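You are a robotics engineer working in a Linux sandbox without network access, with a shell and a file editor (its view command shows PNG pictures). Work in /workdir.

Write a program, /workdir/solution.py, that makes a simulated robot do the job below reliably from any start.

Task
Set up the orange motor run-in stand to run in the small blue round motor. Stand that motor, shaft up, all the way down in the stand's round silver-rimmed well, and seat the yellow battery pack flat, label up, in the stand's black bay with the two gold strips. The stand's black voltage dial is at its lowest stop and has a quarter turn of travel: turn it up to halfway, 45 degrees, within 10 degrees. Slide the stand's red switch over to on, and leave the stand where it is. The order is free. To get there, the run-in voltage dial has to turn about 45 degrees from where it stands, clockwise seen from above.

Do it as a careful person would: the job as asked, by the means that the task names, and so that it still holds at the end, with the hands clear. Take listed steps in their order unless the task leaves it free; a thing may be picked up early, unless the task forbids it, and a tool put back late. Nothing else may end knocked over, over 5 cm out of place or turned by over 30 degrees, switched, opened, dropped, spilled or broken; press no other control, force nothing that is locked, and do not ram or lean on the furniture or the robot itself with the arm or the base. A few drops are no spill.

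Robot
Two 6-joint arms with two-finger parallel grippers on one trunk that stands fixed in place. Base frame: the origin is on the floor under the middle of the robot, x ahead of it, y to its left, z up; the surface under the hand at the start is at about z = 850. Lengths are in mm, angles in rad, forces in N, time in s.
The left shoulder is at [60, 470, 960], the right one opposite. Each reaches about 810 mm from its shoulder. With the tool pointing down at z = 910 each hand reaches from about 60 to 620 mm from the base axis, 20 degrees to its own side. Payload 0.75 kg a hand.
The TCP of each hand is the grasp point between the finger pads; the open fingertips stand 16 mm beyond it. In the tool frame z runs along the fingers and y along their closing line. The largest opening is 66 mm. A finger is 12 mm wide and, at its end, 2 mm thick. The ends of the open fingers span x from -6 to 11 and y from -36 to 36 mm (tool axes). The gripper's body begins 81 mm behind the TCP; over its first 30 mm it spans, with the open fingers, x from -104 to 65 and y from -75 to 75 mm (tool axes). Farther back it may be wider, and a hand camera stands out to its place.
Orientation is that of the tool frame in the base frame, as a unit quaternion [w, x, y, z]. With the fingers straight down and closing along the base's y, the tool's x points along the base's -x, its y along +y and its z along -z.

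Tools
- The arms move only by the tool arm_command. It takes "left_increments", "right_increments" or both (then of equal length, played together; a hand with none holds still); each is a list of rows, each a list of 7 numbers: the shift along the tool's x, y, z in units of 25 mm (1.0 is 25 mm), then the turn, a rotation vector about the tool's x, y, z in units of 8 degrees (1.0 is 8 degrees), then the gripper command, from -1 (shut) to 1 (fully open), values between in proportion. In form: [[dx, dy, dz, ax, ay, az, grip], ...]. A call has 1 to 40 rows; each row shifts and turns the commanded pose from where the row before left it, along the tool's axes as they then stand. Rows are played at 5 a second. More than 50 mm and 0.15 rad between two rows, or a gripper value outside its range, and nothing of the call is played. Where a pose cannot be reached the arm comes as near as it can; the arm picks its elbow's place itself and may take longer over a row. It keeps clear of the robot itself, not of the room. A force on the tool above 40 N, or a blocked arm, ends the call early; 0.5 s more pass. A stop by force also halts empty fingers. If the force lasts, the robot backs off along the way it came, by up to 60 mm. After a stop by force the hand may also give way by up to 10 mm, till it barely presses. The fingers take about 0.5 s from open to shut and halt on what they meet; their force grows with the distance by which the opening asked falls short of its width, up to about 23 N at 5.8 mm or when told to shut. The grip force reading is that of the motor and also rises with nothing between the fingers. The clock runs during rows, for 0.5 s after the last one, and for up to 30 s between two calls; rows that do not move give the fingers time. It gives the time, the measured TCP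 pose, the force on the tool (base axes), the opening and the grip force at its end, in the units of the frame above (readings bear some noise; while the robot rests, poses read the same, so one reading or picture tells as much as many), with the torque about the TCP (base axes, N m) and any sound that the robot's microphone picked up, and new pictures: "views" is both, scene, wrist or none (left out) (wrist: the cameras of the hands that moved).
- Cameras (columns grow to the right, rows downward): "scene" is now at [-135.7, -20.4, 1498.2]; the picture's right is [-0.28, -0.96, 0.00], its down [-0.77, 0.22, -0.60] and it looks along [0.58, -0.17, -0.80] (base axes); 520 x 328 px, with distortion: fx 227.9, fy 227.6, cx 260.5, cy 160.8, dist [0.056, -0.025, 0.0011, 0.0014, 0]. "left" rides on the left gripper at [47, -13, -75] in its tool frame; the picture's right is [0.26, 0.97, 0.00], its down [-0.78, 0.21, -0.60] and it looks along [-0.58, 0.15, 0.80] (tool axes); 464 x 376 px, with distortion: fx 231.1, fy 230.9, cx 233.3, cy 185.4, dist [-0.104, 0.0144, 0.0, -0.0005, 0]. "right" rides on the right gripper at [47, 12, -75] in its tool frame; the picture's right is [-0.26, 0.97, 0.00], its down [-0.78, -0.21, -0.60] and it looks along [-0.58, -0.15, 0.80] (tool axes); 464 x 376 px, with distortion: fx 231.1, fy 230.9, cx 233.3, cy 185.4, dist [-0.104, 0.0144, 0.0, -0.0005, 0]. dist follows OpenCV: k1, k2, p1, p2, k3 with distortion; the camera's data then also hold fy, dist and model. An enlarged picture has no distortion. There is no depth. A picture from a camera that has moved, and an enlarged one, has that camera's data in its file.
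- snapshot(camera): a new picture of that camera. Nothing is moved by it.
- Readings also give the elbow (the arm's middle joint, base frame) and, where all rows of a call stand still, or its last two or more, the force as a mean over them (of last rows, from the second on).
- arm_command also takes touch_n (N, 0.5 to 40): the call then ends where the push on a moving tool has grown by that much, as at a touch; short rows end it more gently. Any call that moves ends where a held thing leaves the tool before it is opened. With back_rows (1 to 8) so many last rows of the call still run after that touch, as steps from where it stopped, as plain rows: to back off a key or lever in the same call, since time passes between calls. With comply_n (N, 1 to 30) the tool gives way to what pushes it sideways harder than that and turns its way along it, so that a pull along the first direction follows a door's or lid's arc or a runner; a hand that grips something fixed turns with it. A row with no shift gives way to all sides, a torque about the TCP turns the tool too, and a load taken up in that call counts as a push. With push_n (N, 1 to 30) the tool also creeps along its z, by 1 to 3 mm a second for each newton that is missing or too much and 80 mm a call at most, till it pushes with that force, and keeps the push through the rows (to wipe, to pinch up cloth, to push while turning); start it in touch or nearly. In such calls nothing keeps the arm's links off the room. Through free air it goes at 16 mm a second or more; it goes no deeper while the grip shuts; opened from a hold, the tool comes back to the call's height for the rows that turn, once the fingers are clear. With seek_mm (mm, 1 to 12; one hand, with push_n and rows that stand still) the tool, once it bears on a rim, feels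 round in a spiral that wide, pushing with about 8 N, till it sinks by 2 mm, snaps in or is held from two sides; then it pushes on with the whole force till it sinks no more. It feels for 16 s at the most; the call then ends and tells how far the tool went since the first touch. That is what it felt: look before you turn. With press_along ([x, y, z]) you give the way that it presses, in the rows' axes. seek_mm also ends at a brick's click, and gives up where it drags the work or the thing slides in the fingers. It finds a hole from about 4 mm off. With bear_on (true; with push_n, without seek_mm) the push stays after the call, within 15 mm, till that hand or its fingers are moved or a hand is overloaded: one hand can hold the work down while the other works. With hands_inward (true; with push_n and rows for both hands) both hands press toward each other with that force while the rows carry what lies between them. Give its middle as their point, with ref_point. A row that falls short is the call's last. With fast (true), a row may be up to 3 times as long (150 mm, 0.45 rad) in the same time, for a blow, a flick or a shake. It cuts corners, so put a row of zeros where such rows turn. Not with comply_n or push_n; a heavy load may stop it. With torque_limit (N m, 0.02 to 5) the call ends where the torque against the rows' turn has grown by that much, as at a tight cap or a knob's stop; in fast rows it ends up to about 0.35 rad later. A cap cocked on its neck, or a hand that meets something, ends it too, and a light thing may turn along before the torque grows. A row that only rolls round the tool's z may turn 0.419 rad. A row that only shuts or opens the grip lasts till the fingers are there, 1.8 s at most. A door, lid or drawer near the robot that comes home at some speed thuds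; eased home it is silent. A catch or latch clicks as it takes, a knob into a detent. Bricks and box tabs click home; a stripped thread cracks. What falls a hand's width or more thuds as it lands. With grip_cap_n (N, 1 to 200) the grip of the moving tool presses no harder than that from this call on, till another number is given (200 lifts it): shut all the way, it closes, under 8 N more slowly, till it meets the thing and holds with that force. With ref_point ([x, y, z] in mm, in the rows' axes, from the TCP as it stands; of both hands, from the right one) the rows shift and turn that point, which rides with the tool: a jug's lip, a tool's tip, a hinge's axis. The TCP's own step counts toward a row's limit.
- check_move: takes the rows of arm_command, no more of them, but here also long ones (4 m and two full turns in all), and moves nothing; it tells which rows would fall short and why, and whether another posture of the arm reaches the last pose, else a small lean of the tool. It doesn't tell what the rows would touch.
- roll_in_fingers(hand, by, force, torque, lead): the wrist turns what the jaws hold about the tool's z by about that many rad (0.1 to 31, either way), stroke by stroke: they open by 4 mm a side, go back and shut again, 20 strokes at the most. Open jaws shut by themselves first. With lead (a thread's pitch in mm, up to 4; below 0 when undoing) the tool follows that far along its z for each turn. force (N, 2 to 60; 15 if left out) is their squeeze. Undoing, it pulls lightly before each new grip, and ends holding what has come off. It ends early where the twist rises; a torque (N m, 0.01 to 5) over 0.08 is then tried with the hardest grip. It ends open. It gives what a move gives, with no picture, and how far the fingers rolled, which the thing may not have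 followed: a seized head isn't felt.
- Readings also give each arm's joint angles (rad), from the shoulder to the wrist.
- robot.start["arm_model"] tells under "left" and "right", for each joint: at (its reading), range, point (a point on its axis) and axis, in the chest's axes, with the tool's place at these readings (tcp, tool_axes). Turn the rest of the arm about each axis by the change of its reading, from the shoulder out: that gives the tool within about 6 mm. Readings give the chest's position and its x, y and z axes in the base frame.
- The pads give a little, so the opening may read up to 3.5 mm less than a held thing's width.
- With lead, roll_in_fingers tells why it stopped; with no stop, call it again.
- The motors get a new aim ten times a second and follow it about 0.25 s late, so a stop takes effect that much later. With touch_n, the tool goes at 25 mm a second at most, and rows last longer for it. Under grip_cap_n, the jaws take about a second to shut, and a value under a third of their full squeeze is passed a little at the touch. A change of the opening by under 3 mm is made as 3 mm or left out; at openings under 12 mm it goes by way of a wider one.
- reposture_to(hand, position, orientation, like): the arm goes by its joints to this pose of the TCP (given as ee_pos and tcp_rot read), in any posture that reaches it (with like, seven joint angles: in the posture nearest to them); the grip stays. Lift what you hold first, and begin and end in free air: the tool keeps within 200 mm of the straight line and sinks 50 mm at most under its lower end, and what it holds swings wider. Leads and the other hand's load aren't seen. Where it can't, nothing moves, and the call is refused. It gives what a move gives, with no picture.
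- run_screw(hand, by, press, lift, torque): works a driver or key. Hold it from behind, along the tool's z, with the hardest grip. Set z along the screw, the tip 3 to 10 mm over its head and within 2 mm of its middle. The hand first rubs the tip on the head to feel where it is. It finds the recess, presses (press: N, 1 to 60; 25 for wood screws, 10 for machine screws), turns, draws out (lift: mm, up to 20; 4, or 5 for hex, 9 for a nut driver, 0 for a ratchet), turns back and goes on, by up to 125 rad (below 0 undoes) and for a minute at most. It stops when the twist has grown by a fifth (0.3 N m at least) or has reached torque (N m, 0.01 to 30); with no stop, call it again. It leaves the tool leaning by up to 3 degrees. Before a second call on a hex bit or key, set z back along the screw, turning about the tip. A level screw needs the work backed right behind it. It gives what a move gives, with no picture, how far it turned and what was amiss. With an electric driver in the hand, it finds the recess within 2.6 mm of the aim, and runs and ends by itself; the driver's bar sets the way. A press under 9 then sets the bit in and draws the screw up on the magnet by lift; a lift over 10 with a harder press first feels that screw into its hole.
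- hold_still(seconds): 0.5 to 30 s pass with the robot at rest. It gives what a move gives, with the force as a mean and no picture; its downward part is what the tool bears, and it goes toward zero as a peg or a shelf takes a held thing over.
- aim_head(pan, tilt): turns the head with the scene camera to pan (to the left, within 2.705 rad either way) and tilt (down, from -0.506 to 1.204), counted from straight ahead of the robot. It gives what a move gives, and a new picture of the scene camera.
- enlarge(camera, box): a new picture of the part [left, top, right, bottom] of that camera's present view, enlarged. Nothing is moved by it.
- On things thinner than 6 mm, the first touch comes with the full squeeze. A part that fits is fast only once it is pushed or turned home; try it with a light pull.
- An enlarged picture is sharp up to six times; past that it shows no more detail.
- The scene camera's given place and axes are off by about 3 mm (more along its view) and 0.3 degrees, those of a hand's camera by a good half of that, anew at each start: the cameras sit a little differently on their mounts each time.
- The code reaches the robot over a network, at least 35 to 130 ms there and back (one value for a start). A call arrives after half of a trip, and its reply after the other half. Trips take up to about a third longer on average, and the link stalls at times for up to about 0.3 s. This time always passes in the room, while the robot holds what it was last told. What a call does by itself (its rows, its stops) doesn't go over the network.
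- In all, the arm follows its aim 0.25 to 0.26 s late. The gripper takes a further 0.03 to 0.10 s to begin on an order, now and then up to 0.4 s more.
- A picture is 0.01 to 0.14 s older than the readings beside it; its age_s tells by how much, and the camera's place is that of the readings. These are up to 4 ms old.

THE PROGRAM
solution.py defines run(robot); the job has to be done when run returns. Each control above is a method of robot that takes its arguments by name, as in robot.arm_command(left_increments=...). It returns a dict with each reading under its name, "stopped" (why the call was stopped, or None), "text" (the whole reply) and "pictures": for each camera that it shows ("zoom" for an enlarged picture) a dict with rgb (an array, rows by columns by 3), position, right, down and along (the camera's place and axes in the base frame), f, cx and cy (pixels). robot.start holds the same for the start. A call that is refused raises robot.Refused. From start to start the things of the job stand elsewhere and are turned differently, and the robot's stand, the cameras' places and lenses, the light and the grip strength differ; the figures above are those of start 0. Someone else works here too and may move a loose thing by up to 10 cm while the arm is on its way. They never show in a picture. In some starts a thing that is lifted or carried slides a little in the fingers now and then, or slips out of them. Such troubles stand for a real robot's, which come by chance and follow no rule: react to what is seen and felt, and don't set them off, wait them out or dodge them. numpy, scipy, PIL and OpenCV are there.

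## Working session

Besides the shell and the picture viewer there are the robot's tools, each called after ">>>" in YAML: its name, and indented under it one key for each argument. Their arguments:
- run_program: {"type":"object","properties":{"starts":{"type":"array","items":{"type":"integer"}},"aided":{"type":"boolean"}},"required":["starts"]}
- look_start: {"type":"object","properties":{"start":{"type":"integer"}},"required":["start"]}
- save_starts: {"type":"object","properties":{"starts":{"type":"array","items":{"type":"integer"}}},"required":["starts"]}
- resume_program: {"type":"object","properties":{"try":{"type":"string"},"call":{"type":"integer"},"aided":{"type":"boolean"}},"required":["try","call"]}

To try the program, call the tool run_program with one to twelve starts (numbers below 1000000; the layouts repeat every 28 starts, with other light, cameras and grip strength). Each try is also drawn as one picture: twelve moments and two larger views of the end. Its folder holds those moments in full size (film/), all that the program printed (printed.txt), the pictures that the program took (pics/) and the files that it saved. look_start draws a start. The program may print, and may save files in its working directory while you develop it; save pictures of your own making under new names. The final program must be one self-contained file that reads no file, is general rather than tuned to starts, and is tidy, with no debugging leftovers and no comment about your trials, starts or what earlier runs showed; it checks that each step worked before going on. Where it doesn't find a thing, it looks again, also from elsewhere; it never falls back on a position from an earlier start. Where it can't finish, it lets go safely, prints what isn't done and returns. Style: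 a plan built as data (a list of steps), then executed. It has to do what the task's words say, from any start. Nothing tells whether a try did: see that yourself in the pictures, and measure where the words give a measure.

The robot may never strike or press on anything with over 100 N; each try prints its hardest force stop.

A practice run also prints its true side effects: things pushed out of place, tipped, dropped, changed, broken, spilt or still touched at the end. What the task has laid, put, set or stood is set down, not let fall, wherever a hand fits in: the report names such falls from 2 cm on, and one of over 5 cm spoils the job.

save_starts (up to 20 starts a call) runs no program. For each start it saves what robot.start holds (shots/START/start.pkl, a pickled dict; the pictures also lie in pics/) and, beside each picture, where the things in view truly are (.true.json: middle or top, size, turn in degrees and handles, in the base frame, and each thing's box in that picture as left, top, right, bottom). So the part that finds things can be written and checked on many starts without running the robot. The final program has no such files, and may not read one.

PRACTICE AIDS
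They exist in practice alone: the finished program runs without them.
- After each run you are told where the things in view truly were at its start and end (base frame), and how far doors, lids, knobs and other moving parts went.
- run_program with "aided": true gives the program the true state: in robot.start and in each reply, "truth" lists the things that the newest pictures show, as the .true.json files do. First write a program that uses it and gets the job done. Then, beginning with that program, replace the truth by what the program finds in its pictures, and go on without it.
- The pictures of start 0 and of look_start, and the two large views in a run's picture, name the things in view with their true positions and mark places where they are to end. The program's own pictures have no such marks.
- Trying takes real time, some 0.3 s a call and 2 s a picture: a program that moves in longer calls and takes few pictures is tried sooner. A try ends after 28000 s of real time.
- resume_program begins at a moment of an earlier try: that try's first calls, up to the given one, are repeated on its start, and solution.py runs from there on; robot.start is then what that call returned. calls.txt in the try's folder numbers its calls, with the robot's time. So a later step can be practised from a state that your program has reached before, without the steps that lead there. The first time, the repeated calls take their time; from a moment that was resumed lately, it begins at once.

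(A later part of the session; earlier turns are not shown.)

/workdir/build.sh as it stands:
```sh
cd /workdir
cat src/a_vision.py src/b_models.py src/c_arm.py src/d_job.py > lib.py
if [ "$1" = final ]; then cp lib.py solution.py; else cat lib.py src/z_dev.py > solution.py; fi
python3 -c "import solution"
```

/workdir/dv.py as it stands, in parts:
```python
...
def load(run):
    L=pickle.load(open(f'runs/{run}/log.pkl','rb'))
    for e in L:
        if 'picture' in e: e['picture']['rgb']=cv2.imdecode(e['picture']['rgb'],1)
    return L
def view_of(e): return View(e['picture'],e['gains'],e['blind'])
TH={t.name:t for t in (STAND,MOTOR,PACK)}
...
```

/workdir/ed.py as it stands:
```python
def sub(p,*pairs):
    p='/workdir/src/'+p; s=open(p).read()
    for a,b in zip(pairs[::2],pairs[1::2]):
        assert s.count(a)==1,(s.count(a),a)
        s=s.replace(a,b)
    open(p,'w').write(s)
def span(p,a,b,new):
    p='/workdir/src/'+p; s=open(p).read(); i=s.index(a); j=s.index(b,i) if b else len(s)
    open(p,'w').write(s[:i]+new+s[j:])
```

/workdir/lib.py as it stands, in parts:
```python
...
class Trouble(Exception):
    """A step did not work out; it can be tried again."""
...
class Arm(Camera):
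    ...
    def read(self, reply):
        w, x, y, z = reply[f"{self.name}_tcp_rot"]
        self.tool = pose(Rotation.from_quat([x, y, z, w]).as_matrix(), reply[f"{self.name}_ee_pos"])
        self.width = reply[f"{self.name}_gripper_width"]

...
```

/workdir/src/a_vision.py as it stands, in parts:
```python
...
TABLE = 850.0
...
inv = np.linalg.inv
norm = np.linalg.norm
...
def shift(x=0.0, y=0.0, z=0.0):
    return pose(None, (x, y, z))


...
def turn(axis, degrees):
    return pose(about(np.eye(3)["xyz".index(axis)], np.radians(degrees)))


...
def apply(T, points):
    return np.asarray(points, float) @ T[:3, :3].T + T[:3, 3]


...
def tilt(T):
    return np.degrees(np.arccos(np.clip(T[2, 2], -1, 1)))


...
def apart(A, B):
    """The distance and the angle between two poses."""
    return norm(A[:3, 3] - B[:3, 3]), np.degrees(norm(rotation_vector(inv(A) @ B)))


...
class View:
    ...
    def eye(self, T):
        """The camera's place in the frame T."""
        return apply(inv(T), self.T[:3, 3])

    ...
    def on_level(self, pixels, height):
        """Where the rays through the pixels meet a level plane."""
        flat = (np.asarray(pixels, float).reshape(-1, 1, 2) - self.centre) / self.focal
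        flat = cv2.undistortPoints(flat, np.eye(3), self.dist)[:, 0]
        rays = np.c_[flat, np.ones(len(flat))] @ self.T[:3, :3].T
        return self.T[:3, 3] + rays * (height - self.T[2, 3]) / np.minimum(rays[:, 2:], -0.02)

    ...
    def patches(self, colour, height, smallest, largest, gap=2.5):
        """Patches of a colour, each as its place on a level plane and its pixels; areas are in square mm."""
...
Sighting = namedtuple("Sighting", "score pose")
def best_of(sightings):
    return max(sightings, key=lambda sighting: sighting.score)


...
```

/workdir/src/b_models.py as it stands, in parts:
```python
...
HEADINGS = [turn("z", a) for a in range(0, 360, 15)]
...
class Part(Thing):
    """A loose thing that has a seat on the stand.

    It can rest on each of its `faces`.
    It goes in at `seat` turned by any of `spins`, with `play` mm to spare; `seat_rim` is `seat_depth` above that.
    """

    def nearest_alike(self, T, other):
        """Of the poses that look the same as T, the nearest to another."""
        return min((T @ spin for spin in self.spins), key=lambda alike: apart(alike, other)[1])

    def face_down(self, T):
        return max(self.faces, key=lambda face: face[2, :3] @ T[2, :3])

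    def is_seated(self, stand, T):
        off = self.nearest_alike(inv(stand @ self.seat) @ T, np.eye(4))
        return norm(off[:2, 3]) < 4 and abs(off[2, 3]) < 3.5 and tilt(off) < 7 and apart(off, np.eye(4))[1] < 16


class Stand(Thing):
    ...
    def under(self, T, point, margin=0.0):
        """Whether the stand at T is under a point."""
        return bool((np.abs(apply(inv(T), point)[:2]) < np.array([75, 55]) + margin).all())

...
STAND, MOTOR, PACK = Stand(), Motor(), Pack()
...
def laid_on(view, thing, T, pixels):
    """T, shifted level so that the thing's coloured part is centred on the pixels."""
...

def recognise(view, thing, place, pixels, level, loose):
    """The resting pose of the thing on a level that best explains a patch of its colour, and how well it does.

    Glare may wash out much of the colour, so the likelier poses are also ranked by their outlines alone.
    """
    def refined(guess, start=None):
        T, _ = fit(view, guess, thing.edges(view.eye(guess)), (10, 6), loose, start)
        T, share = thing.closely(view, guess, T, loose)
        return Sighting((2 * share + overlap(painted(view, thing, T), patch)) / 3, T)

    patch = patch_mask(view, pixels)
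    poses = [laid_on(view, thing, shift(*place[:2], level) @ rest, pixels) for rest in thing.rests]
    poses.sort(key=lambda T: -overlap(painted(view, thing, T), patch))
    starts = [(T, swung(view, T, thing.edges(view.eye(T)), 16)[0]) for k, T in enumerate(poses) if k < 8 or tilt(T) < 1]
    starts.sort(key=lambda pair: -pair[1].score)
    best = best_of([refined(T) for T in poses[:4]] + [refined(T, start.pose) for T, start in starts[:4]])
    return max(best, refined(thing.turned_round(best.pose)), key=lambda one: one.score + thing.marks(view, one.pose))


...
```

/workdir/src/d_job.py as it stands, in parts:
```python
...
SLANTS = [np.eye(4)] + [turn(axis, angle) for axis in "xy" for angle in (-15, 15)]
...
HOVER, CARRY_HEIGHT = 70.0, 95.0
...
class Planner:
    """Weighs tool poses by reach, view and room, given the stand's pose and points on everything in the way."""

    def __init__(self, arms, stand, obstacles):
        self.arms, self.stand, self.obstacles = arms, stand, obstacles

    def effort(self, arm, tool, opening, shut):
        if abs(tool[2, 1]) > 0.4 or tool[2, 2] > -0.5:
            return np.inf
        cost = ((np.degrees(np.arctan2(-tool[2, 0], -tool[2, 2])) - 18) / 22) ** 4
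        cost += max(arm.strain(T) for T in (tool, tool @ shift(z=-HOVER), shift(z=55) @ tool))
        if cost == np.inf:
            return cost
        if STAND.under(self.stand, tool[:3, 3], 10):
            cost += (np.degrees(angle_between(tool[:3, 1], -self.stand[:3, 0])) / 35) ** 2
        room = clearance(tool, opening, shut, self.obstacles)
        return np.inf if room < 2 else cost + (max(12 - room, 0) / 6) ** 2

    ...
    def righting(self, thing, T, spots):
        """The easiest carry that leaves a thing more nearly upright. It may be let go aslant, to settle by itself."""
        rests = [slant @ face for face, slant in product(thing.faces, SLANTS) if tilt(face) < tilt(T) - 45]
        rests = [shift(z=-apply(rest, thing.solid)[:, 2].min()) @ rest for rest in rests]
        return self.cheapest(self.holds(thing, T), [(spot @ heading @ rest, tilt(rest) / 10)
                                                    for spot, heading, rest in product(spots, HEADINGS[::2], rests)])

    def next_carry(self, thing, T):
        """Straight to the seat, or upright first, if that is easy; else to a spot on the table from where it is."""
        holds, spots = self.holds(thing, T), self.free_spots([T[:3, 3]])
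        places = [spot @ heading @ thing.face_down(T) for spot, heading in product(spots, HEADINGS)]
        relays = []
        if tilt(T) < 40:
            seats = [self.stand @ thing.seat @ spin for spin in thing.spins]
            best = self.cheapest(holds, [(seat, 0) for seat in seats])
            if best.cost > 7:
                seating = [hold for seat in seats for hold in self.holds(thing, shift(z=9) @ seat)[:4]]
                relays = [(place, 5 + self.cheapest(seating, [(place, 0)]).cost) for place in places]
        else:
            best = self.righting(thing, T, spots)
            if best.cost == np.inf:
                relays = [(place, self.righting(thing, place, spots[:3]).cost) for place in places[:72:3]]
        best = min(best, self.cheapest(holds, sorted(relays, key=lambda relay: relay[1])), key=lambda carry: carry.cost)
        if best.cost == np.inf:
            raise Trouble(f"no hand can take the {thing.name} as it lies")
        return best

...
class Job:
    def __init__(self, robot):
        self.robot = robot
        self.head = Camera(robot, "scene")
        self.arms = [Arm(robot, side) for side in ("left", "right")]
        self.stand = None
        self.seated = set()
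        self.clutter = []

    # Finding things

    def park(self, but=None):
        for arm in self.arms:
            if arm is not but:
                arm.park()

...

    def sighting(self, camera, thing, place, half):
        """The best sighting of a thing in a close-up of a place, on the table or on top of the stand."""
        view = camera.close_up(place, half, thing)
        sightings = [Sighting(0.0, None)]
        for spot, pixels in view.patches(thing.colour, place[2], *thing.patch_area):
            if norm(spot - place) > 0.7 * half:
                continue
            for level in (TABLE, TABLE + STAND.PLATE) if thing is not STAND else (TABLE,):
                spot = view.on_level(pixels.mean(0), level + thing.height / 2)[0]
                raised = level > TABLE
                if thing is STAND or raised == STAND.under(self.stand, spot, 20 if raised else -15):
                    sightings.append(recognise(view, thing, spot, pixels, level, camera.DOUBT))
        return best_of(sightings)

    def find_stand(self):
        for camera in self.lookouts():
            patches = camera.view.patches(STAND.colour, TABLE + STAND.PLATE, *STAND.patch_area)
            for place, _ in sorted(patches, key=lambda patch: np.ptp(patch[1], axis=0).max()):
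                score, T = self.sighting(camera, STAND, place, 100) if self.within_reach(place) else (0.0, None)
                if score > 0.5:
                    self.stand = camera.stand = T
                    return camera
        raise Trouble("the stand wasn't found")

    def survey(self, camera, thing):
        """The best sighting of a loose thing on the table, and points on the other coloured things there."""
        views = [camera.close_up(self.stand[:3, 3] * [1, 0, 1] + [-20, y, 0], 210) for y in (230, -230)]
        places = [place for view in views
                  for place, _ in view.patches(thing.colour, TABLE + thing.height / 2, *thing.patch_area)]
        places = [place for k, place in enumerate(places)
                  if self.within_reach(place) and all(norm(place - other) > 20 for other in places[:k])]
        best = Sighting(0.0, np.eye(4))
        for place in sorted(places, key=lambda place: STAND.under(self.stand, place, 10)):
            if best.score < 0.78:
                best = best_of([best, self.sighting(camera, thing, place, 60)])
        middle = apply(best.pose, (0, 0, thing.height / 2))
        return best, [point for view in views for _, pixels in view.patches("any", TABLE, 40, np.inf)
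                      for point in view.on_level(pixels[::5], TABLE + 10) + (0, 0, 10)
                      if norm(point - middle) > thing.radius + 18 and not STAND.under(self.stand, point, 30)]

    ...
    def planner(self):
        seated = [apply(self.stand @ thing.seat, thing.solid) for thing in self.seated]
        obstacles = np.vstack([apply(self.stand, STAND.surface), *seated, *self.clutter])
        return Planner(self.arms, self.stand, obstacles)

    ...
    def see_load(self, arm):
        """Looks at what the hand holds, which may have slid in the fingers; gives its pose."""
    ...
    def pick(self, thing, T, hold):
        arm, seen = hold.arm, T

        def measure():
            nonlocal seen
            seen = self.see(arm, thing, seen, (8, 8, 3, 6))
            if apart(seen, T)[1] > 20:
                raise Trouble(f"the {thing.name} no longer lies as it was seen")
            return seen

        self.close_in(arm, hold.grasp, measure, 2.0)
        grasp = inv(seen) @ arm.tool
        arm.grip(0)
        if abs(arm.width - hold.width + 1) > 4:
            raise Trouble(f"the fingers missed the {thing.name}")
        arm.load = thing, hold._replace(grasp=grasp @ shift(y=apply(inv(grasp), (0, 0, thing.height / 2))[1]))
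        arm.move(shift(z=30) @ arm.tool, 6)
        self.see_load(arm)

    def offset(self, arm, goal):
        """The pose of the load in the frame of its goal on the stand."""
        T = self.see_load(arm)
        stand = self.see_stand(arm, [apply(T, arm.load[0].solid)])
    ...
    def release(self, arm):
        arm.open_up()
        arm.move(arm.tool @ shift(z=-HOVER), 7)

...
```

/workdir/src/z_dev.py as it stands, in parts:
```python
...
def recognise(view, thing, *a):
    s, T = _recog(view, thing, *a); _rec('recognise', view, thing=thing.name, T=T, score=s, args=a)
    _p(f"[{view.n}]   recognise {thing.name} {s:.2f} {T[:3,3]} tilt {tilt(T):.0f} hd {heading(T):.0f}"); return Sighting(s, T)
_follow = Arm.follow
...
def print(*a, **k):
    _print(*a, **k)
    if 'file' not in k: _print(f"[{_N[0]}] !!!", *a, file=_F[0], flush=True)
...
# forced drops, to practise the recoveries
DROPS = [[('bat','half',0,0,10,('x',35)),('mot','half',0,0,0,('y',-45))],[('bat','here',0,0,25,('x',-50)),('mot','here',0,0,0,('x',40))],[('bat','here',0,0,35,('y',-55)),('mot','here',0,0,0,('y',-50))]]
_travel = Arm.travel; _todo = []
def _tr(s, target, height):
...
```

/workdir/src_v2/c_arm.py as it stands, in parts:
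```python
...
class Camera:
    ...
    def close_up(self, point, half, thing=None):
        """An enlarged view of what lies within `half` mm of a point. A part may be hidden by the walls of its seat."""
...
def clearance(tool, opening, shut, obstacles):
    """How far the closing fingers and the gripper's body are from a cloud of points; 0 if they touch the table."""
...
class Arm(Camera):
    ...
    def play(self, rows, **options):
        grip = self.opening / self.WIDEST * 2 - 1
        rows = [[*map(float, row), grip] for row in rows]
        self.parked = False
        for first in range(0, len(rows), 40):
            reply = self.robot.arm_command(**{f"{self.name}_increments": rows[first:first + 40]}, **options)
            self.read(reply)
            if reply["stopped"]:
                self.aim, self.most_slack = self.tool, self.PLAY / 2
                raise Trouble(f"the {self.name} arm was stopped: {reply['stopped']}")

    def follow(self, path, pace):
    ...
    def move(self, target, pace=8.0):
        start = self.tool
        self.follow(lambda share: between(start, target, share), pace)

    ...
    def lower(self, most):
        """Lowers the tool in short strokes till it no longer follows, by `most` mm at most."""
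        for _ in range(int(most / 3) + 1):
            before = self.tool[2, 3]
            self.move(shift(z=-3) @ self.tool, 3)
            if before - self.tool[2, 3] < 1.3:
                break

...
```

```bash
cd /workdir && python3 - <<'E'
import glob,re
# displacement of load in hand between successive looks
for f in sorted(glob.glob('runs/01[3-6]*/dev.txt')):
    t=open(f).read().split('\n')
    out=[]
    for i,l in enumerate(t):
        m=re.search(r'track (motor|battery).* d \[([^\]]*)\]',l)
        if m:
            d=[float(x) for x in m[2].split()]
            if sum(x*x for x in d)**.5>4: out.append(l[:8].strip()+m[1][:3]+str(d))
    if out: print(f[5:17],*out)
E
```

```text
013_start15/ [17]   tbat[-5.0, 1.9, 1.0] [69]   tmot[-4.8, 4.6, -0.2]
013_start9/d [35]   tbat[3.3, -0.8, -4.6]
014_start0/d [35]   tbat[1.1, -0.7, -4.1]
014_start17/ [34]   tbat[1.1, -0.3, -6.5]
014_start19/ [131]bat[-4.8, 1.6, 2.7]
014_start5/d [16]   tbat[4.0, -1.0, 2.4] [66]   tbat[2.4, -1.7, 2.9]
015_start23/ [144]mot[6.2, -0.9, -1.7] [172]mot[-4.5, -0.5, 0.4] [175]mot[-4.0, 0.7, 0.7] [178]mot[-7.5, 1.2, -0.0] [181]mot[6.7, -0.1, -0.7] [203]mot[2.1, 11.4, -3.7]
015_start24/ [242]mot[0.4, -1.2, 16.3]
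015_start25/ [186]bat[2.5, 1.0, -4.4] [190]bat[-5.2, -0.1, 5.0] [764]bat[1.4, 0.6, -4.1] [767]bat[-3.1, 0.4, 3.5] [804]bat[-5.1, 0.1, 4.9] [851]bat[-4.6, 0.3, 4.9] [891]bat[-5.1, -0.1, 5.1] [1058]bat[-0.2, 5.4, -8.4] [1257]bat[2.4, 0.9, -4.0] [1271]bat[3.1, 1.2, -5.2] [1275]bat[-5.0, -0.4, 5.3] [1484]bat[2.4, 1.0, -3.9] [1488]bat[-5.2, -0.1, 5.1] [1579]bat[2.3, 1.1, -3.9] [1583]bat[-5.3, -0.1, 4.9] [1766]bat[2.5, 1.1, -4.2] [1820]bat[3.0, 1.2, -5.2] [1824]bat[-5.3, 0.2, 4.8]
016_start21/ [29]   tbat[0.5, 0.3, -11.3]
016_start25/ [64]   tbat[0.4, -0.4, -5.5] [68]   tbat[-1.6, 1.2, 4.6]
016_start27/ [444]bat[-3.7, 0.1, 3.4] [517]bat[-2.3, 2.1, 3.6] [562]bat[3.6, 0.1, -3.3]
```

```bash
cd /workdir && grep -E "recognise|next_carry|!!!|FAIL" runs/016_start27/dev.txt | cut -c1-170 | head -60; cat runs/016_start27/printed.txt | tail -30 | cut -c1-250
```

```text
[4]   recognise stand 0.93 [ 403.9 -101.6  850. ] tilt 0 hd -90
[8]   recognise battery pack 0.86 [282.3 -39.4 850. ] tilt 0 hd -64
[8] next_carry 1.1 right hd 26 lean 30 -> [418.3 -51.7 878. ] hd -0 lean 30 w 30
[12]   recognise battery pack 0.73 [277.6 -22.5 853.5] tilt 3 hd -61
[35] !!! Trouble before the battery pack lies in the bay: FORCED DROP bat half 0 0 10 ('x', 35)
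[40]   recognise stand 0.91 [ 403.8 -101.6  850. ] tilt 0 hd -90
[44]   recognise battery pack 0.46 [345.1 -56.8 850. ] tilt 0 hd -86
[44]   recognise battery pack 0.44 [325.9 -54.6 876. ] tilt 0 hd -89
[49]   recognise battery pack 0.43 [344.3 -54.3 850. ] tilt 0 hd -88
[49]   recognise battery pack 0.43 [319.5 -50.8 876. ] tilt 0 hd -92
[53]   recognise battery pack 0.48 [345.3 -58.7 867. ] tilt 180 hd -85
[53]   recognise battery pack 0.46 [326.9 -57.8 876. ] tilt 0 hd -87
[63]   recognise battery pack 0.23 [414.4 -48.3 877.4] tilt 1 hd -88
[63]   recognise battery pack 0.23 [417.3 -27.9 873.1] tilt 92 hd 2
[63]   recognise battery pack 0.22 [417.1 -62.6 900.2] tilt 75 hd 179
[64] !!! Trouble before the battery pack lies in the bay: the battery pack wasn't found
[66]   recognise stand 0.92 [ 404.  -101.6  850. ] tilt 0 hd -90
[70]   recognise battery pack 0.47 [345.2 -56.8 850. ] tilt 0 hd -86
[70]   recognise battery pack 0.46 [326.  -54.5 876. ] tilt 0 hd -89
[75]   recognise battery pack 0.45 [344.3 -54.4 850. ] tilt 0 hd -88
[75]   recognise battery pack 0.42 [319.5 -50.9 876. ] tilt 0 hd -92
[79]   recognise battery pack 0.47 [345.5 -58.7 850. ] tilt 0 hd -85
[79]   recognise battery pack 0.45 [326.8 -57.7 876. ] tilt 0 hd -87
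[84]   recognise battery pack 0.50 [422.4 -83.4 873.5] tilt 6 hd -77
[90]   recognise battery pack 0.23 [417.5 -60.2 896.9] tilt 77 hd 1
[90]   recognise battery pack 0.24 [417.4 -27.9 873.3] tilt 93 hd 3
[90]   recognise battery pack 0.22 [417.5 -60.1 896.9] tilt 77 hd 1
[91] !!! Trouble before the battery pack lies in the bay: no hand can take the battery pack as it lies
[93]   recognise stand 0.91 [ 403.9 -101.7  850. ] tilt 0 hd -90
[97]   recognise battery pack 0.46 [345.2 -56.9 850. ] tilt 0 hd -86
[97]   recognise battery pack 0.44 [326.  -54.6 876. ] tilt 0 hd -89
[102]   recognise battery pack 0.44 [339.6 -55.1 850. ] tilt 0 hd -92
[102]   recognise battery pack 0.43 [325.2 -50.8 876. ] tilt 0 hd -91
[106]   recognise battery pack 0.47 [345.5 -58.8 850. ] tilt 0 hd -85
[106]   recognise battery pack 0.45 [326.9 -57.7 876. ] tilt 0 hd -87
[116]   recognise battery pack 0.23 [414.1 -48.3 878.2] tilt 2 hd -88
[116]   recognise battery pack 0.24 [417.2 -27.7 873.1] tilt 92 hd 2
[116]   recognise battery pack 0.22 [417.  -60.2 897.6] tilt 76 hd 1
[117] !!! Trouble before the battery pack lies in the bay: the battery pack wasn't found
[119]   recognise stand 0.91 [ 403.7 -101.6  850. ] tilt 0 hd -90
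[123]   recognise battery pack 0.47 [345.  -56.8 850. ] tilt 0 hd -86
[123]   recognise battery pack 0.44 [325.9 -54.5 876. ] tilt 0 hd -89
[128]   recognise battery pack 0.44 [339.7 -55.1 850. ] tilt 0 hd -92
[128]   recognise battery pack 0.42 [319.6 -50.8 876. ] tilt 0 hd -92
[132]   recognise battery pack 0.47 [345.7 -58.8 850. ] tilt 0 hd -85
[132]   recognise battery pack 0.45 [321.  -57.9 876. ] tilt 0 hd -87
[142]   recognise battery pack 0.22 [414.1 -48.5 877.5] tilt 2 hd -88
[142]   recognise battery pack 0.24 [417.2 -27.3 872.7] tilt 93 hd 2
[142]   recognise battery pack 0.22 [416.5 -62.6 900. ] tilt 76 hd 180
[143] !!! Trouble before the battery pack lies in the bay: the battery pack wasn't found
[145]   recognise stand 0.91 [ 403.8 -101.6  850. ] tilt 0 hd -90
[149]   recognise battery pack 0.47 [345.  -56.8 850. ] tilt 0 hd -86
[149]   recognise battery pack 0.45 [325.8 -54.5 876. ] tilt 0 hd -89
[154]   recognise battery pack 0.44 [339.7 -55.1 850. ] tilt 0 hd -92
[154]   recognise battery pack 0.45 [324.7 -50.7 893. ] tilt 180 hd 89
[158]   recognise battery pack 0.47 [345.5 -58.7 850. ] tilt 0 hd -85
[158]   recognise battery pack 0.46 [320.7 -57.7 876. ] tilt 0 hd -88
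[168]   recognise battery pack 0.23 [417.1 -60.1 897. ] tilt 77 hd 0
[168]   recognise battery pack 0.24 [417.2 -27.3 872.4] tilt 93 hd 2
[168]   recognise battery pack 0.22 [417.1 -60.1 896.9] tilt 77 hd 0
Trouble before the battery pack lies in the bay: FORCED DROP bat half 0 0 10 ('x', 35)
Trouble before the battery pack lies in the bay: the battery pack wasn't found
Trouble before the battery pack lies in the bay: no hand can take the battery pack as it lies
Trouble before the battery pack lies in the bay: the battery pack wasn't found
Trouble before the battery pack lies in the bay: the battery pack wasn't found
Trouble before the battery pack lies in the bay: the battery pack wasn't found
Trouble before the motor stands in the well: FORCED DROP mot half 0 0 0 ('y', -45)
Trouble before the battery pack lies in the bay: no hand can take the battery pack as it lies
Trouble before the battery pack lies in the bay: no hand can take the battery pack as it lies
Trouble before the battery pack lies in the bay: no hand can take the battery pack as it lies
Trouble before the battery pack lies in the bay: the battery pack isn't seen where it was expected
Trouble before the battery pack lies in the bay: the battery pack isn't seen where it was expected
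Trouble before the battery pack lies in the bay: the battery pack is no longer where it was seen
Not done: the battery pack lies in the bay.
Done: the motor stands in the well.
Done: the dial is at halfway.
Done: the switch is on.
calls 619 t 943.9 cpu 299
```

View /workdir/runs/016_start27/film.png

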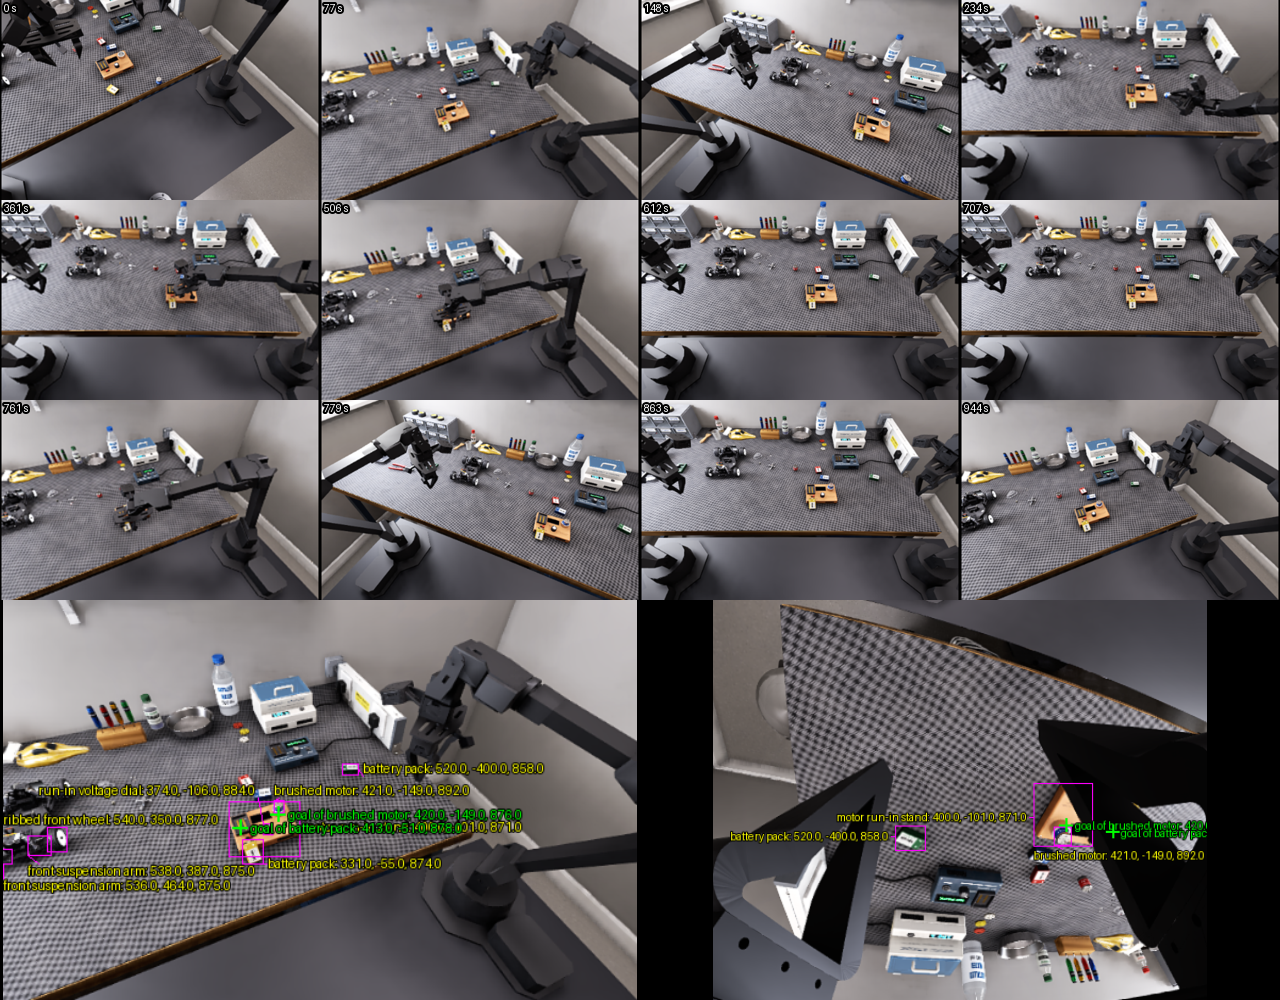

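```bash
cd /workdir && cp -r src src_v3 && cat ed.py && python3 - <<'E'
from ed import *
sub('src/c_arm.py','''            if reply["stopped"]:
                self.aim, self.most_slack = self.tool, self.PLAY / 2
                raise Trouble(f"the {self.name} arm was stopped: {reply['stopped']}")
''','''            if reply["stopped"] or "out of reach" in reply["text"]:
                self.aim, self.most_slack = self.tool, self.PLAY / 2
                raise Trouble(f"the {self.name} arm ended its move early: {reply['stopped'] or 'out of reach'}")
''') if 0 else None
E
grep -h "TEXT" runs/0*/dev.txt | cut -d' ' -f2- | sed 's/[0-9.-]\+/N/g' | sort | uniq -c | sort -rn | head -20
```

```text
def sub(p,*pairs):
    p='/workdir/src/'+p; s=open(p).read()
    for a,b in zip(pairs[::2],pairs[1::2]):
        assert s.count(a)==1,(s.count(a),a)
        s=s.replace(a,b)
    open(p,'w').write(s)
def span(p,a,b,new):
    p='/workdir/src/'+p; s=open(p).read(); i=s.index(a); j=s.index(b,i) if b else len(s)
    open(p,'w').write(s[:i]+new+s[j:])
     41 TEXT heard: click
      1 TEXT left hand out of reach, approached as far as the arm can: row N (row N: joint N at its end (N is at the shoulder); short by N mm and N rad)
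```

```bash
cd /workdir && python3 - <<'E'
from ed import *
sub('c_arm.py' if 0 else 'c_arm.py','''            if reply["stopped"]:
                self.aim, self.most_slack = self.tool, self.PLAY / 2
                raise Trouble(f"the {self.name} arm was stopped: {reply['stopped']}")
''','''            if reply["stopped"] or "out of reach" in reply["text"]:
                self.aim, self.most_slack = self.tool, self.PLAY / 2
                raise Trouble(f"the {self.name} arm ended its move early: {reply['stopped'] or 'out of reach'}")
''')
sub('b_models.py',
'''    It can rest on each of its `faces`.
''','''    It can rest on each of its `faces`, or be propped up in one of its `leanings`.
''',
'''    def nearest_alike(self, T, other):''','''    def __init__(self):
        slants = [turn(axis, angle) for axis, angle in product("xy", (-40, -20, 20, 40))]
        self.leanings = [self.on_ground(heading @ slant @ face)
                         for heading, slant, face in product(HEADINGS[::2], slants, self.faces[:2])]

    def on_ground(self, T):
        """T, shifted so that the part touches the level 0."""
        return shift(z=-apply(T, self.solid)[:, 2].min()) @ T

    def nearest_alike(self, T, other):''',
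'''def recognise(view, thing, place, pixels, level, loose):
    """The resting pose of the thing on a level that best explains a patch of its colour, and how well it does.
''','''def recognise(view, thing, rests, place, pixels, loose):
    """Which of the thing's resting poses at a place best explains a patch of its colour, and how well it does.
''',
'''    poses = [laid_on(view, thing, shift(*place[:2], level) @ rest, pixels) for rest in thing.rests]''',
'''    poses = [laid_on(view, thing, shift(*place) @ rest, pixels) for rest in rests]''')
sub('d_job.py',
'''    """Weighs tool poses by reach, view and room, given the stand's pose and points on everything in the way."""

    def __init__(self, arms, stand, obstacles):
        self.arms, self.stand, self.obstacles = arms, stand, obstacles
''','''    """Weighs tool poses by reach, view and room, given the stand's pose and points on everything in the way.

    It shuns tool poses like the `failed` ones, so that a new try differs from those before it.
    """

    def __init__(self, arms, stand, obstacles, failed):
        self.arms, self.stand, self.obstacles, self.failed = arms, stand, obstacles, failed
''',
'''        room = clearance(tool, opening, shut, self.obstacles)
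''','''        cost += sum(2 for T in self.failed if norm((T - tool)[:3, 3]) < HOVER + 20 and apart(T, tool)[1] < 7)
        room = clearance(tool, opening, shut, self.obstacles)
''',
'''        rests = [slant @ face for face, slant in product(thing.faces, SLANTS) if tilt(face) < tilt(T) - 45]
        rests = [shift(z=-apply(rest, thing.solid)[:, 2].min()) @ rest for rest in rests]
''','''        rests = [thing.on_ground(slant @ face) for face, slant in product(thing.faces, SLANTS)
                 if tilt(face) < tilt(thing.face_down(T)) - 45]
''',
'''        if tilt(T) < 40:
''','''        if tilt(thing.face_down(T)) < 1:
''',
'''        self.clutter = []

''','''        self.clutter = []
        self.failed = []

''',
'''        return Planner(self.arms, self.stand, obstacles)''','''        return Planner(self.arms, self.stand, obstacles, self.failed)''',
'''        arm.move(shift(z=30) @ arm.tool, 6)
        self.see_load(arm)
''','''        arm.move(shift(z=30) @ arm.tool, 6)
        if apart(arm.tool @ inv(grasp), self.see_load(arm))[0] > 8:
            arm.lower(30)
            self.release(arm)
            raise Trouble(f"the {thing.name} has slid too far in the fingers")
''',
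'''        for arm in self.arms:
            if arm.load and arm.width''','''        self.failed += [arm.tool for arm in self.arms if not arm.parked]
        for arm in self.arms:
            if arm.load and arm.width''')
span('d_job.py','    def sighting(self','    def find_stand','''    def supports(self, view, thing, pixels):
        """Where a thing that shows at the pixels may rest: on the table or, if it is a part, on top of the stand."""
        low, high = (view.on_level(pixels.mean(0), level + thing.height / 2)[0] - (0, 0, thing.height / 2)
                     for level in (TABLE, TABLE + STAND.PLATE))
        if thing is STAND:
            return [low]
        return [low] * (not STAND.under(self.stand, low, -15)) + [high] * STAND.under(self.stand, high, 20)

    def sighting(self, camera, thing, place, half):
        """The best sighting of a thing in a close-up of a place. A part that doesn't lie flat may lean on the stand."""
        view = camera.close_up(place, half, thing)
        spots = [(spot, pixels) for middle, pixels in view.patches(thing.colour, place[2], *thing.patch_area)
                 if norm(middle - place) < 0.7 * half for spot in self.supports(view, thing, pixels)]
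        sightings = [recognise(view, thing, thing.rests, *spot, camera.DOUBT) for spot in spots]
        if thing is not STAND and best_of(sightings).score < 0.62:
            leaning = [recognise(view, thing, thing.leanings, spot, pixels, (10, 5, 12, 15))
                       for spot, pixels in spots if STAND.under(self.stand, spot, 30)]
            sightings += [sighting for sighting in leaning if sighting.score > 0.62]
        return best_of(sightings)

''')
sub('a_vision.py','''    return max(sightings, key=lambda sighting: sighting.score)''','''    return max(sightings, key=lambda sighting: sighting.score, default=Sighting(0.0, np.eye(4)))''')
sub('d_job.py','''        best = Sighting(0.0, np.eye(4))
        for place in sorted''','''        best = best_of([])
        for place in sorted''')
sub('z_dev.py','''score=s, args=a)''','''score=s, args=a[1:])''','''recognise {thing.name} {s:.2f}''','''recognise {thing.name}{'' if a[0] is thing.rests else ' LEAN'} {s:.2f}''')
E
sh build.sh; cat > t13.py <<'E'
from dv import *
import sys,time
# leaning candidates on logged patches near the stand
for run in sys.argv[1:]:
    L=load(run); stand=None; seen=set()
    for e in L:
        if e['kind']!='recognise': continue
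        th=TH[e['thing']]
        if th is STAND: stand=e['T']; continue
        a=e['args']
        place=np.r_[a[0][:2],a[2]] if len(a)==4 else a[0]
        key=(e['thing'],tuple(np.round(place/4)),round(e['score'],1))
        if key in seen or not STAND.under(stand,place,30) or e['score']>0.62: continue
        seen.add(key)
        v=view_of(e); t=time.time()
        s,T=recognise(v,th,th.leanings,place,a[1],(10,5,12,15))
        print(run,e['n'],th.name[:3],'flat %.2f lean %.2f'%(e['score'],s),'mid',apply(T,(0,0,th.height/2)),'z',T[:3,2],'y',T[:3,1],'%.1fs'%(time.time()-t),flush=True)
E
python3 t13.py 016_start27
```

```text
016_start27 44 bat flat 0.46 lean 0.81 mid [338.05 -55.88 869.56] z [-0.77 -0.12  0.63] y [0.63 0.06 0.78] 0.5s
016_start27 44 bat flat 0.44 lean 0.86 mid [331.94 -55.21 878.16] z [-0.79 -0.12  0.6 ] y [0.6  0.06 0.8 ] 0.5s
016_start27 49 bat flat 0.43 lean 0.88 mid [337.37 -52.9  869.9 ] z [-0.77 -0.12  0.62] y [0.62 0.06 0.78] 0.6s
016_start27 49 bat flat 0.43 lean 0.88 mid [333.76 -52.28 875.  ] z [-0.79 -0.11  0.61] y [0.61 0.06 0.79] 0.5s
016_start27 53 bat flat 0.46 lean 0.77 mid [333.28 -58.22 875.49] z [-0.58 -0.1   0.81] y [0.81 0.06 0.58] 0.5s
016_start27 63 bat flat 0.23 lean 0.27 mid [408.88 -80.34 912.45] z [-0.05  0.72  0.69] y [-0.08 -0.7   0.71] 0.9s
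016_start27 63 bat flat 0.23 lean 0.29 mid [421.7  -29.6  838.59] z [-0.03  0.64  0.77] y [-0.02  0.76 -0.64] 0.7s
016_start27 63 bat flat 0.22 lean 0.24 mid [411.43 -60.71 900.78] z [ 0.04 -0.74 -0.67] y [ 0.06  0.68 -0.74] 0.8s
016_start27 70 bat flat 0.46 lean 0.86 mid [332.36 -55.23 877.72] z [-0.79 -0.12  0.6 ] y [0.6  0.06 0.8 ] 0.5s
016_start27 84 bat flat 0.50 lean 0.42 mid [414.8  -63.39 892.38] z [-0.15 -0.02  0.99] y [ 0.36 -0.93  0.04] 0.6s
016_start27 142 bat flat 0.22 lean 0.27 mid [410.47 -83.6  903.68] z [-0.06  0.71  0.7 ] y [ 0.07  0.7  -0.71] 0.8s
016_start27 375 bat flat 0.49 lean 0.78 mid [339.61 -56.67 865.02] z [-0.6  -0.1   0.79] y [0.79 0.02 0.61] 0.5s
016_start27 375 bat flat 0.52 lean 0.75 mid [332.51 -55.86 875.05] z [-0.58 -0.08  0.81] y [0.81 0.02 0.59] 0.5s
016_start27 380 bat flat 0.46 lean 0.87 mid [333.41 -52.81 874.79] z [-0.79 -0.08  0.61] y [0.61 0.04 0.79] 0.5s
016_start27 384 bat flat 0.47 lean 0.81 mid [340.92 -58.98 863.43] z [-0.64 -0.1   0.76] y [0.76 0.04 0.65] 0.5s
016_start27 394 bat flat 0.22 lean 0.25 mid [402.54 -74.27 904.21] z [-0.03 -0.96  0.27] y [ 0.09 -0.28 -0.96] 0.8s
016_start27 398 bat flat 0.48 lean 0.82 mid [332.46 -43.29 874.92] z [-0.79 -0.1   0.6 ] y [0.6  0.05 0.8 ] 0.6s
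016_start27 398 bat flat 0.42 lean 0.83 mid [332.32 -43.41 875.7 ] z [-0.79 -0.11  0.6 ] y [0.6  0.05 0.8 ] 0.6s
016_start27 404 bat flat 0.43 lean 0.80 mid [332.09 -43.47 874.87] z [-0.77 -0.04  0.64] y [0.64 0.07 0.77] 0.5s
016_start27 404 bat flat 0.41 lean 0.40 mid [329.19 -43.72 887.74] z [-0.34 -0.03 -0.94] y [ 0.94  0.1  -0.34] 0.6s
016_start27 419 bat flat 0.46 lean 0.79 mid [338.06 -53.74 865.93] z [-0.61 -0.09  0.79] y [0.79 0.02 0.61] 0.5s
016_start27 443 bat flat 0.42 lean 0.82 mid [331.23 -44.96 876.81] z [-0.81 -0.07  0.59] y [0.58 0.06 0.81] 0.6s
016_start27 476 bat flat 0.51 lean 0.81 mid [332.64 -43.62 875.89] z [-0.79 -0.09  0.6 ] y [0.6  0.06 0.8 ] 0.5s
016_start27 476 bat flat 0.50 lean 0.84 mid [332.51 -43.7  876.56] z [-0.79 -0.09  0.6 ] y [0.6  0.06 0.8 ] 0.6s
016_start27 482 bat flat 0.42 lean 0.85 mid [330.01 -42.53 877.84] z [-0.79 -0.1   0.6 ] y [0.6  0.06 0.8 ] 0.5s
016_start27 482 bat flat 0.43 lean 0.41 mid [325.67 -42.73 890.86] z [-0.26 -0.06 -0.96] y [ 0.96  0.06 -0.26] 0.6s
016_start27 521 bat flat 0.39 lean 0.84 mid [329.97 -41.93 878.71] z [-0.79 -0.07  0.61] y [0.6  0.06 0.8 ] 0.5s
016_start27 561 bat flat 0.45 lean 0.78 mid [328.07 -39.96 878.45] z [-0.74 -0.16  0.65] y [0.65 0.07 0.76] 0.5s
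016_start27 598 bat flat 0.22 lean 0.28 mid [407.2  -49.72 912.98] z [-0.11  0.18  0.98] y [ 0.04  0.98 -0.18] 0.8s
016_start27 611 bat flat 0.50 lean 0.81 mid [333.49 -48.25 871.67] z [-0.8  -0.06  0.6 ] y [0.59 0.06 0.8 ] 0.6s
016_start27 611 bat flat 0.39 lean 0.81 mid [333.45 -48.3  872.28] z [-0.8  -0.06  0.59] y [0.59 0.06 0.8 ] 0.7s
016_start27 616 bat flat 0.39 lean 0.79 mid [332.06 -43.71 876.54] z [-0.79 -0.07  0.61] y [0.61 0.06 0.79] 0.6s
```

```bash
cd /workdir && python3 - <<'E'
from ed import *
sub('b_models.py','(-40, -20, 20, 40)','(-50, -25, 25, 50)',
'''        return max(self.faces, key=lambda face: face[2, :3] @ T[2, :3])''',
'''        return self.faces[0] if tilt(T) < 60 else max(self.faces, key=lambda face: face[2, :3] @ T[2, :3])''')
span('z_dev.py','DROPS = [','_travel = ','''DROPS = [[('bat','half',0,0,10,('x',35)),('mot','goal',-14,6,0,('y',-10))],[('bat','goal',-22,-12,0,('x',5)),('mot','goal',8,6,0,('x',10))],[('bat','goal',-45,-8,10,('y',-5)),('mot','goal',-40,10,0,('y',5))],[('bat','goal',5,14,0,('y',5)),('mot','half',0,0,0,('y',5))]]
''')
E
sh build.sh; python3 t13.py 016_start27 | awk '{print $2,$5,$7,$12,$13,$14,$15,$16}' | head -12; time python3 t5.py | tail -32
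```

```text
44 0.46 0.86 z [-0.77 -0.12 0.62] y
44 0.44 0.84 z [-0.8 -0.12 0.59] y
49 0.43 0.88 z [-0.77 -0.12 0.62] y
49 0.43 0.87 z [-0.79 -0.11 0.6 ]
53 0.46 0.87 z [-0.79 -0.12 0.6 ]
63 0.23 0.23 z [-0.1 -0.11 0.99] y
63 0.23 0.49 z [-0.03 0.93 0.36] y
63 0.22 0.23 ] z [-0.1 -0.11 0.99]
70 0.46 0.84 z [-0.8 -0.12 0.59] y
84 0.50 0.52 z [-0.12 0.64 -0.75] y
142 0.22 0.23 z [-0.11 -0.12 0.99] y
375 0.49 0.86 z [-0.77 -0.1 0.62] y
0 S[400.0, -50.0] | b 3.0 l hd 150 ln 20>-0 | m 0.1 r hd -93 ln 20>-0 | d 1.2 r hd 30 ln 25| s 1.5 r hd -0 ln 30 1s
1 S[400.0, -50.0] | b 2.0 l hd 37 ln 30>-0 | m 0.2 r hd 4 ln 25>-0 | d 1.2 r hd 30 ln 25| s 1.5 r hd -0 ln 30 1s
2 S[400.0, -50.0] | b 2.0 l hd -92 ln 30>-0 | m 0.1 r hd 11 ln 25>-0 | d 1.2 r hd 30 ln 25| s 1.5 r hd -0 ln 30 1s
3 S[400.0, -50.0] | b 3.6 l hd -176 ln 20>-0 | m 0.1 r hd 102 ln 20>-0 | d 1.2 r hd 30 ln 25| s 1.5 r hd -0 ln 30 1s
4 S[400.0, -100.0] | b 6.1 l hd -36 ln 20>-75 @[288.   0.]| b 1.1 r hd 105 ln 30>-0 | m 0.0 r hd 45 ln 10>-0 | d 1.0 r hd 30 ln 20| s 0.9 r hd -0 ln 30 1s
5 S[400.0, -50.0] | b 7.0 l hd -46 ln 20>15 @[273. 117.]| b 2.0 l hd -165 ln 30>-0 | m 0.1 r hd 19 ln 25>-0 | d 1.2 r hd 30 ln 25| s 1.5 r hd -0 ln 30 1s
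6 S[450.0, -50.0] | b 3.0 l hd 28 ln 30>-0 | m 0.4 r hd 23 ln 25>-0 | d 1.7 r hd 30 ln 30| s 2.3 r hd -0 ln 35 0s
7 S[450.0, 0.0] | b 2.1 l hd -40 ln 20>-0 | m 0.9 r hd -38 ln 30>15 | d 3.0 r hd 45 ln 30| s 1.4 l hd -0 ln 30 0s
8 S[400.0, -50.0] | b 2.0 l hd 10 ln 30>-0 | m 0.1 r hd 17 ln 25>-0 | d 1.2 r hd 30 ln 25| s 1.5 r hd -0 ln 30 1s
9 S[400.0, -50.0] | b 2.5 l hd 165 ln 30>-0 | m 0.1 r hd -92 ln 25>-0 | d 1.2 r hd 30 ln 25| s 1.5 r hd -0 ln 30 1s
10 S[400.0, -50.0] | b 2.0 l hd -90 ln 30>-0 | m 0.1 r hd 77 ln 20>-0 | d 1.2 r hd 30 ln 25| s 1.5 r hd -0 ln 30 1s
11 S[400.0, -50.0] | b 2.0 l hd -143 ln 30>-0 | m 0.1 r hd 68 ln 20>-0 | d 1.2 r hd 30 ln 25| s 1.5 r hd -0 ln 30 1s
12 S[400.0, -50.0] | b 2.6 l hd -49 ln 20>-0 | m 0.1 r hd -71 ln 25>-0 | d 1.2 r hd 30 ln 25| s 1.5 r hd -0 ln 30 1s
13 S[450.0, 0.0] | b 1.6 l hd -58 ln 30>-0 | m 1.1 r hd -10 ln 30>-0 | d 3.0 r hd 45 ln 30| s 1.4 l hd -0 ln 30 0s
14 S[450.0, 0.0] | b 7.0 l hd -55 ln 25>-150 @[338. 100.]| b 1.6 l hd 30 ln 30>-0 | m 0.9 r hd 101 ln 30>15 | d 3.0 r hd 45 ln 30| s 1.4 l hd -0 ln 30 1s
15 S[400.0, -50.0] | b 2.0 r hd 50 ln 30>-0 | m 0.1 r hd 21 ln 20>-0 | d 1.2 r hd 30 ln 25| s 1.5 r hd -0 ln 30 1s
16 S[400.0, -50.0] | b 2.5 l hd -71 ln 25>-0 | m 0.1 r hd 48 ln 20>-0 | d 1.2 r hd 30 ln 25| s 1.5 r hd -0 ln 30 1s
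17 S[400.0, -50.0] | b 2.0 l hd -111 ln 30>-0 | m 0.1 r hd 92 ln 25>-0 | d 1.2 r hd 30 ln 25| s 1.5 r hd -0 ln 30 1s
18 S[400.0, -50.0] | b 2.0 l hd 26 ln 30>-0 | m 0.2 r hd 44 ln 20>-0 | d 1.2 r hd 30 ln 25| s 1.5 r hd -0 ln 30 1s
19 S[400.0, -100.0] | b 6.1 l hd -24 ln 20>-75 @[288.   0.]| b 1.1 r hd 105 ln 30>-0 | m 0.0 r hd -44 ln 10>-0 | d 1.0 r hd 30 ln 20| s 0.9 r hd -0 ln 30 1s
20 S[450.0, -100.0] | b 8.3 l hd 24 ln 30>-75 @[338. -50.]| b 1.6 r hd 105 ln 30>-0 | m 0.1 r hd 107 ln 20>-0 | d 1.0 r hd 30 ln 25| s 1.0 r hd -0 ln 30 1s
21 S[450.0, -50.0] | b 8.0 l hd -62 ln 20>-105 @[338.  50.]| b 3.0 l hd -105 ln 30>-0 | m 0.5 r hd 37 ln 20>15 | d 1.7 r hd 30 ln 30| s 2.3 r hd -0 ln 35 1s
22 S[400.0, -50.0] | b 3.7 l hd -164 ln 20>-0 | m 0.1 r hd -70 ln 25>-0 | d 1.2 r hd 30 ln 25| s 1.5 r hd -0 ln 30 1s
23 S[400.0, -50.0] | b 2.0 l hd 27 ln 30>-0 | m 0.1 r hd -24 ln 25>-0 | d 1.2 r hd 30 ln 25| s 1.5 r hd -0 ln 30 1s
24 S[400.0, -50.0] | b 3.5 l hd 60 ln 20>-0 | m 0.1 r hd 80 ln 20>-0 | d 1.2 r hd 30 ln 25| s 1.5 r hd -0 ln 30 1s
25 S[400.0, -50.0] | b 2.5 l hd -66 ln 25>-0 | m 0.1 r hd 150 ln 20>-0 | d 1.2 r hd 30 ln 25| s 1.5 r hd -0 ln 30 1s
26 S[450.0, -100.0] | b 8.1 r hd 69 ln 25>-75 @[ 338. -200.]| b 1.6 r hd 105 ln 30>-0 | m 0.1 r hd 5 ln 20>-0 | d 1.0 r hd 30 ln 25| s 1.0 r hd -0 ln 30 1s
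27 S[400.0, -100.0] | b 1.1 r hd 26 ln 30>-0 | m 0.0 r hd -77 ln 10>-0 | d 1.0 r hd 30 ln 20| s 0.9 r hd -0 ln 30 1s
real	0m18.930s
user	0m19.114s
sys	0m0.102s
```

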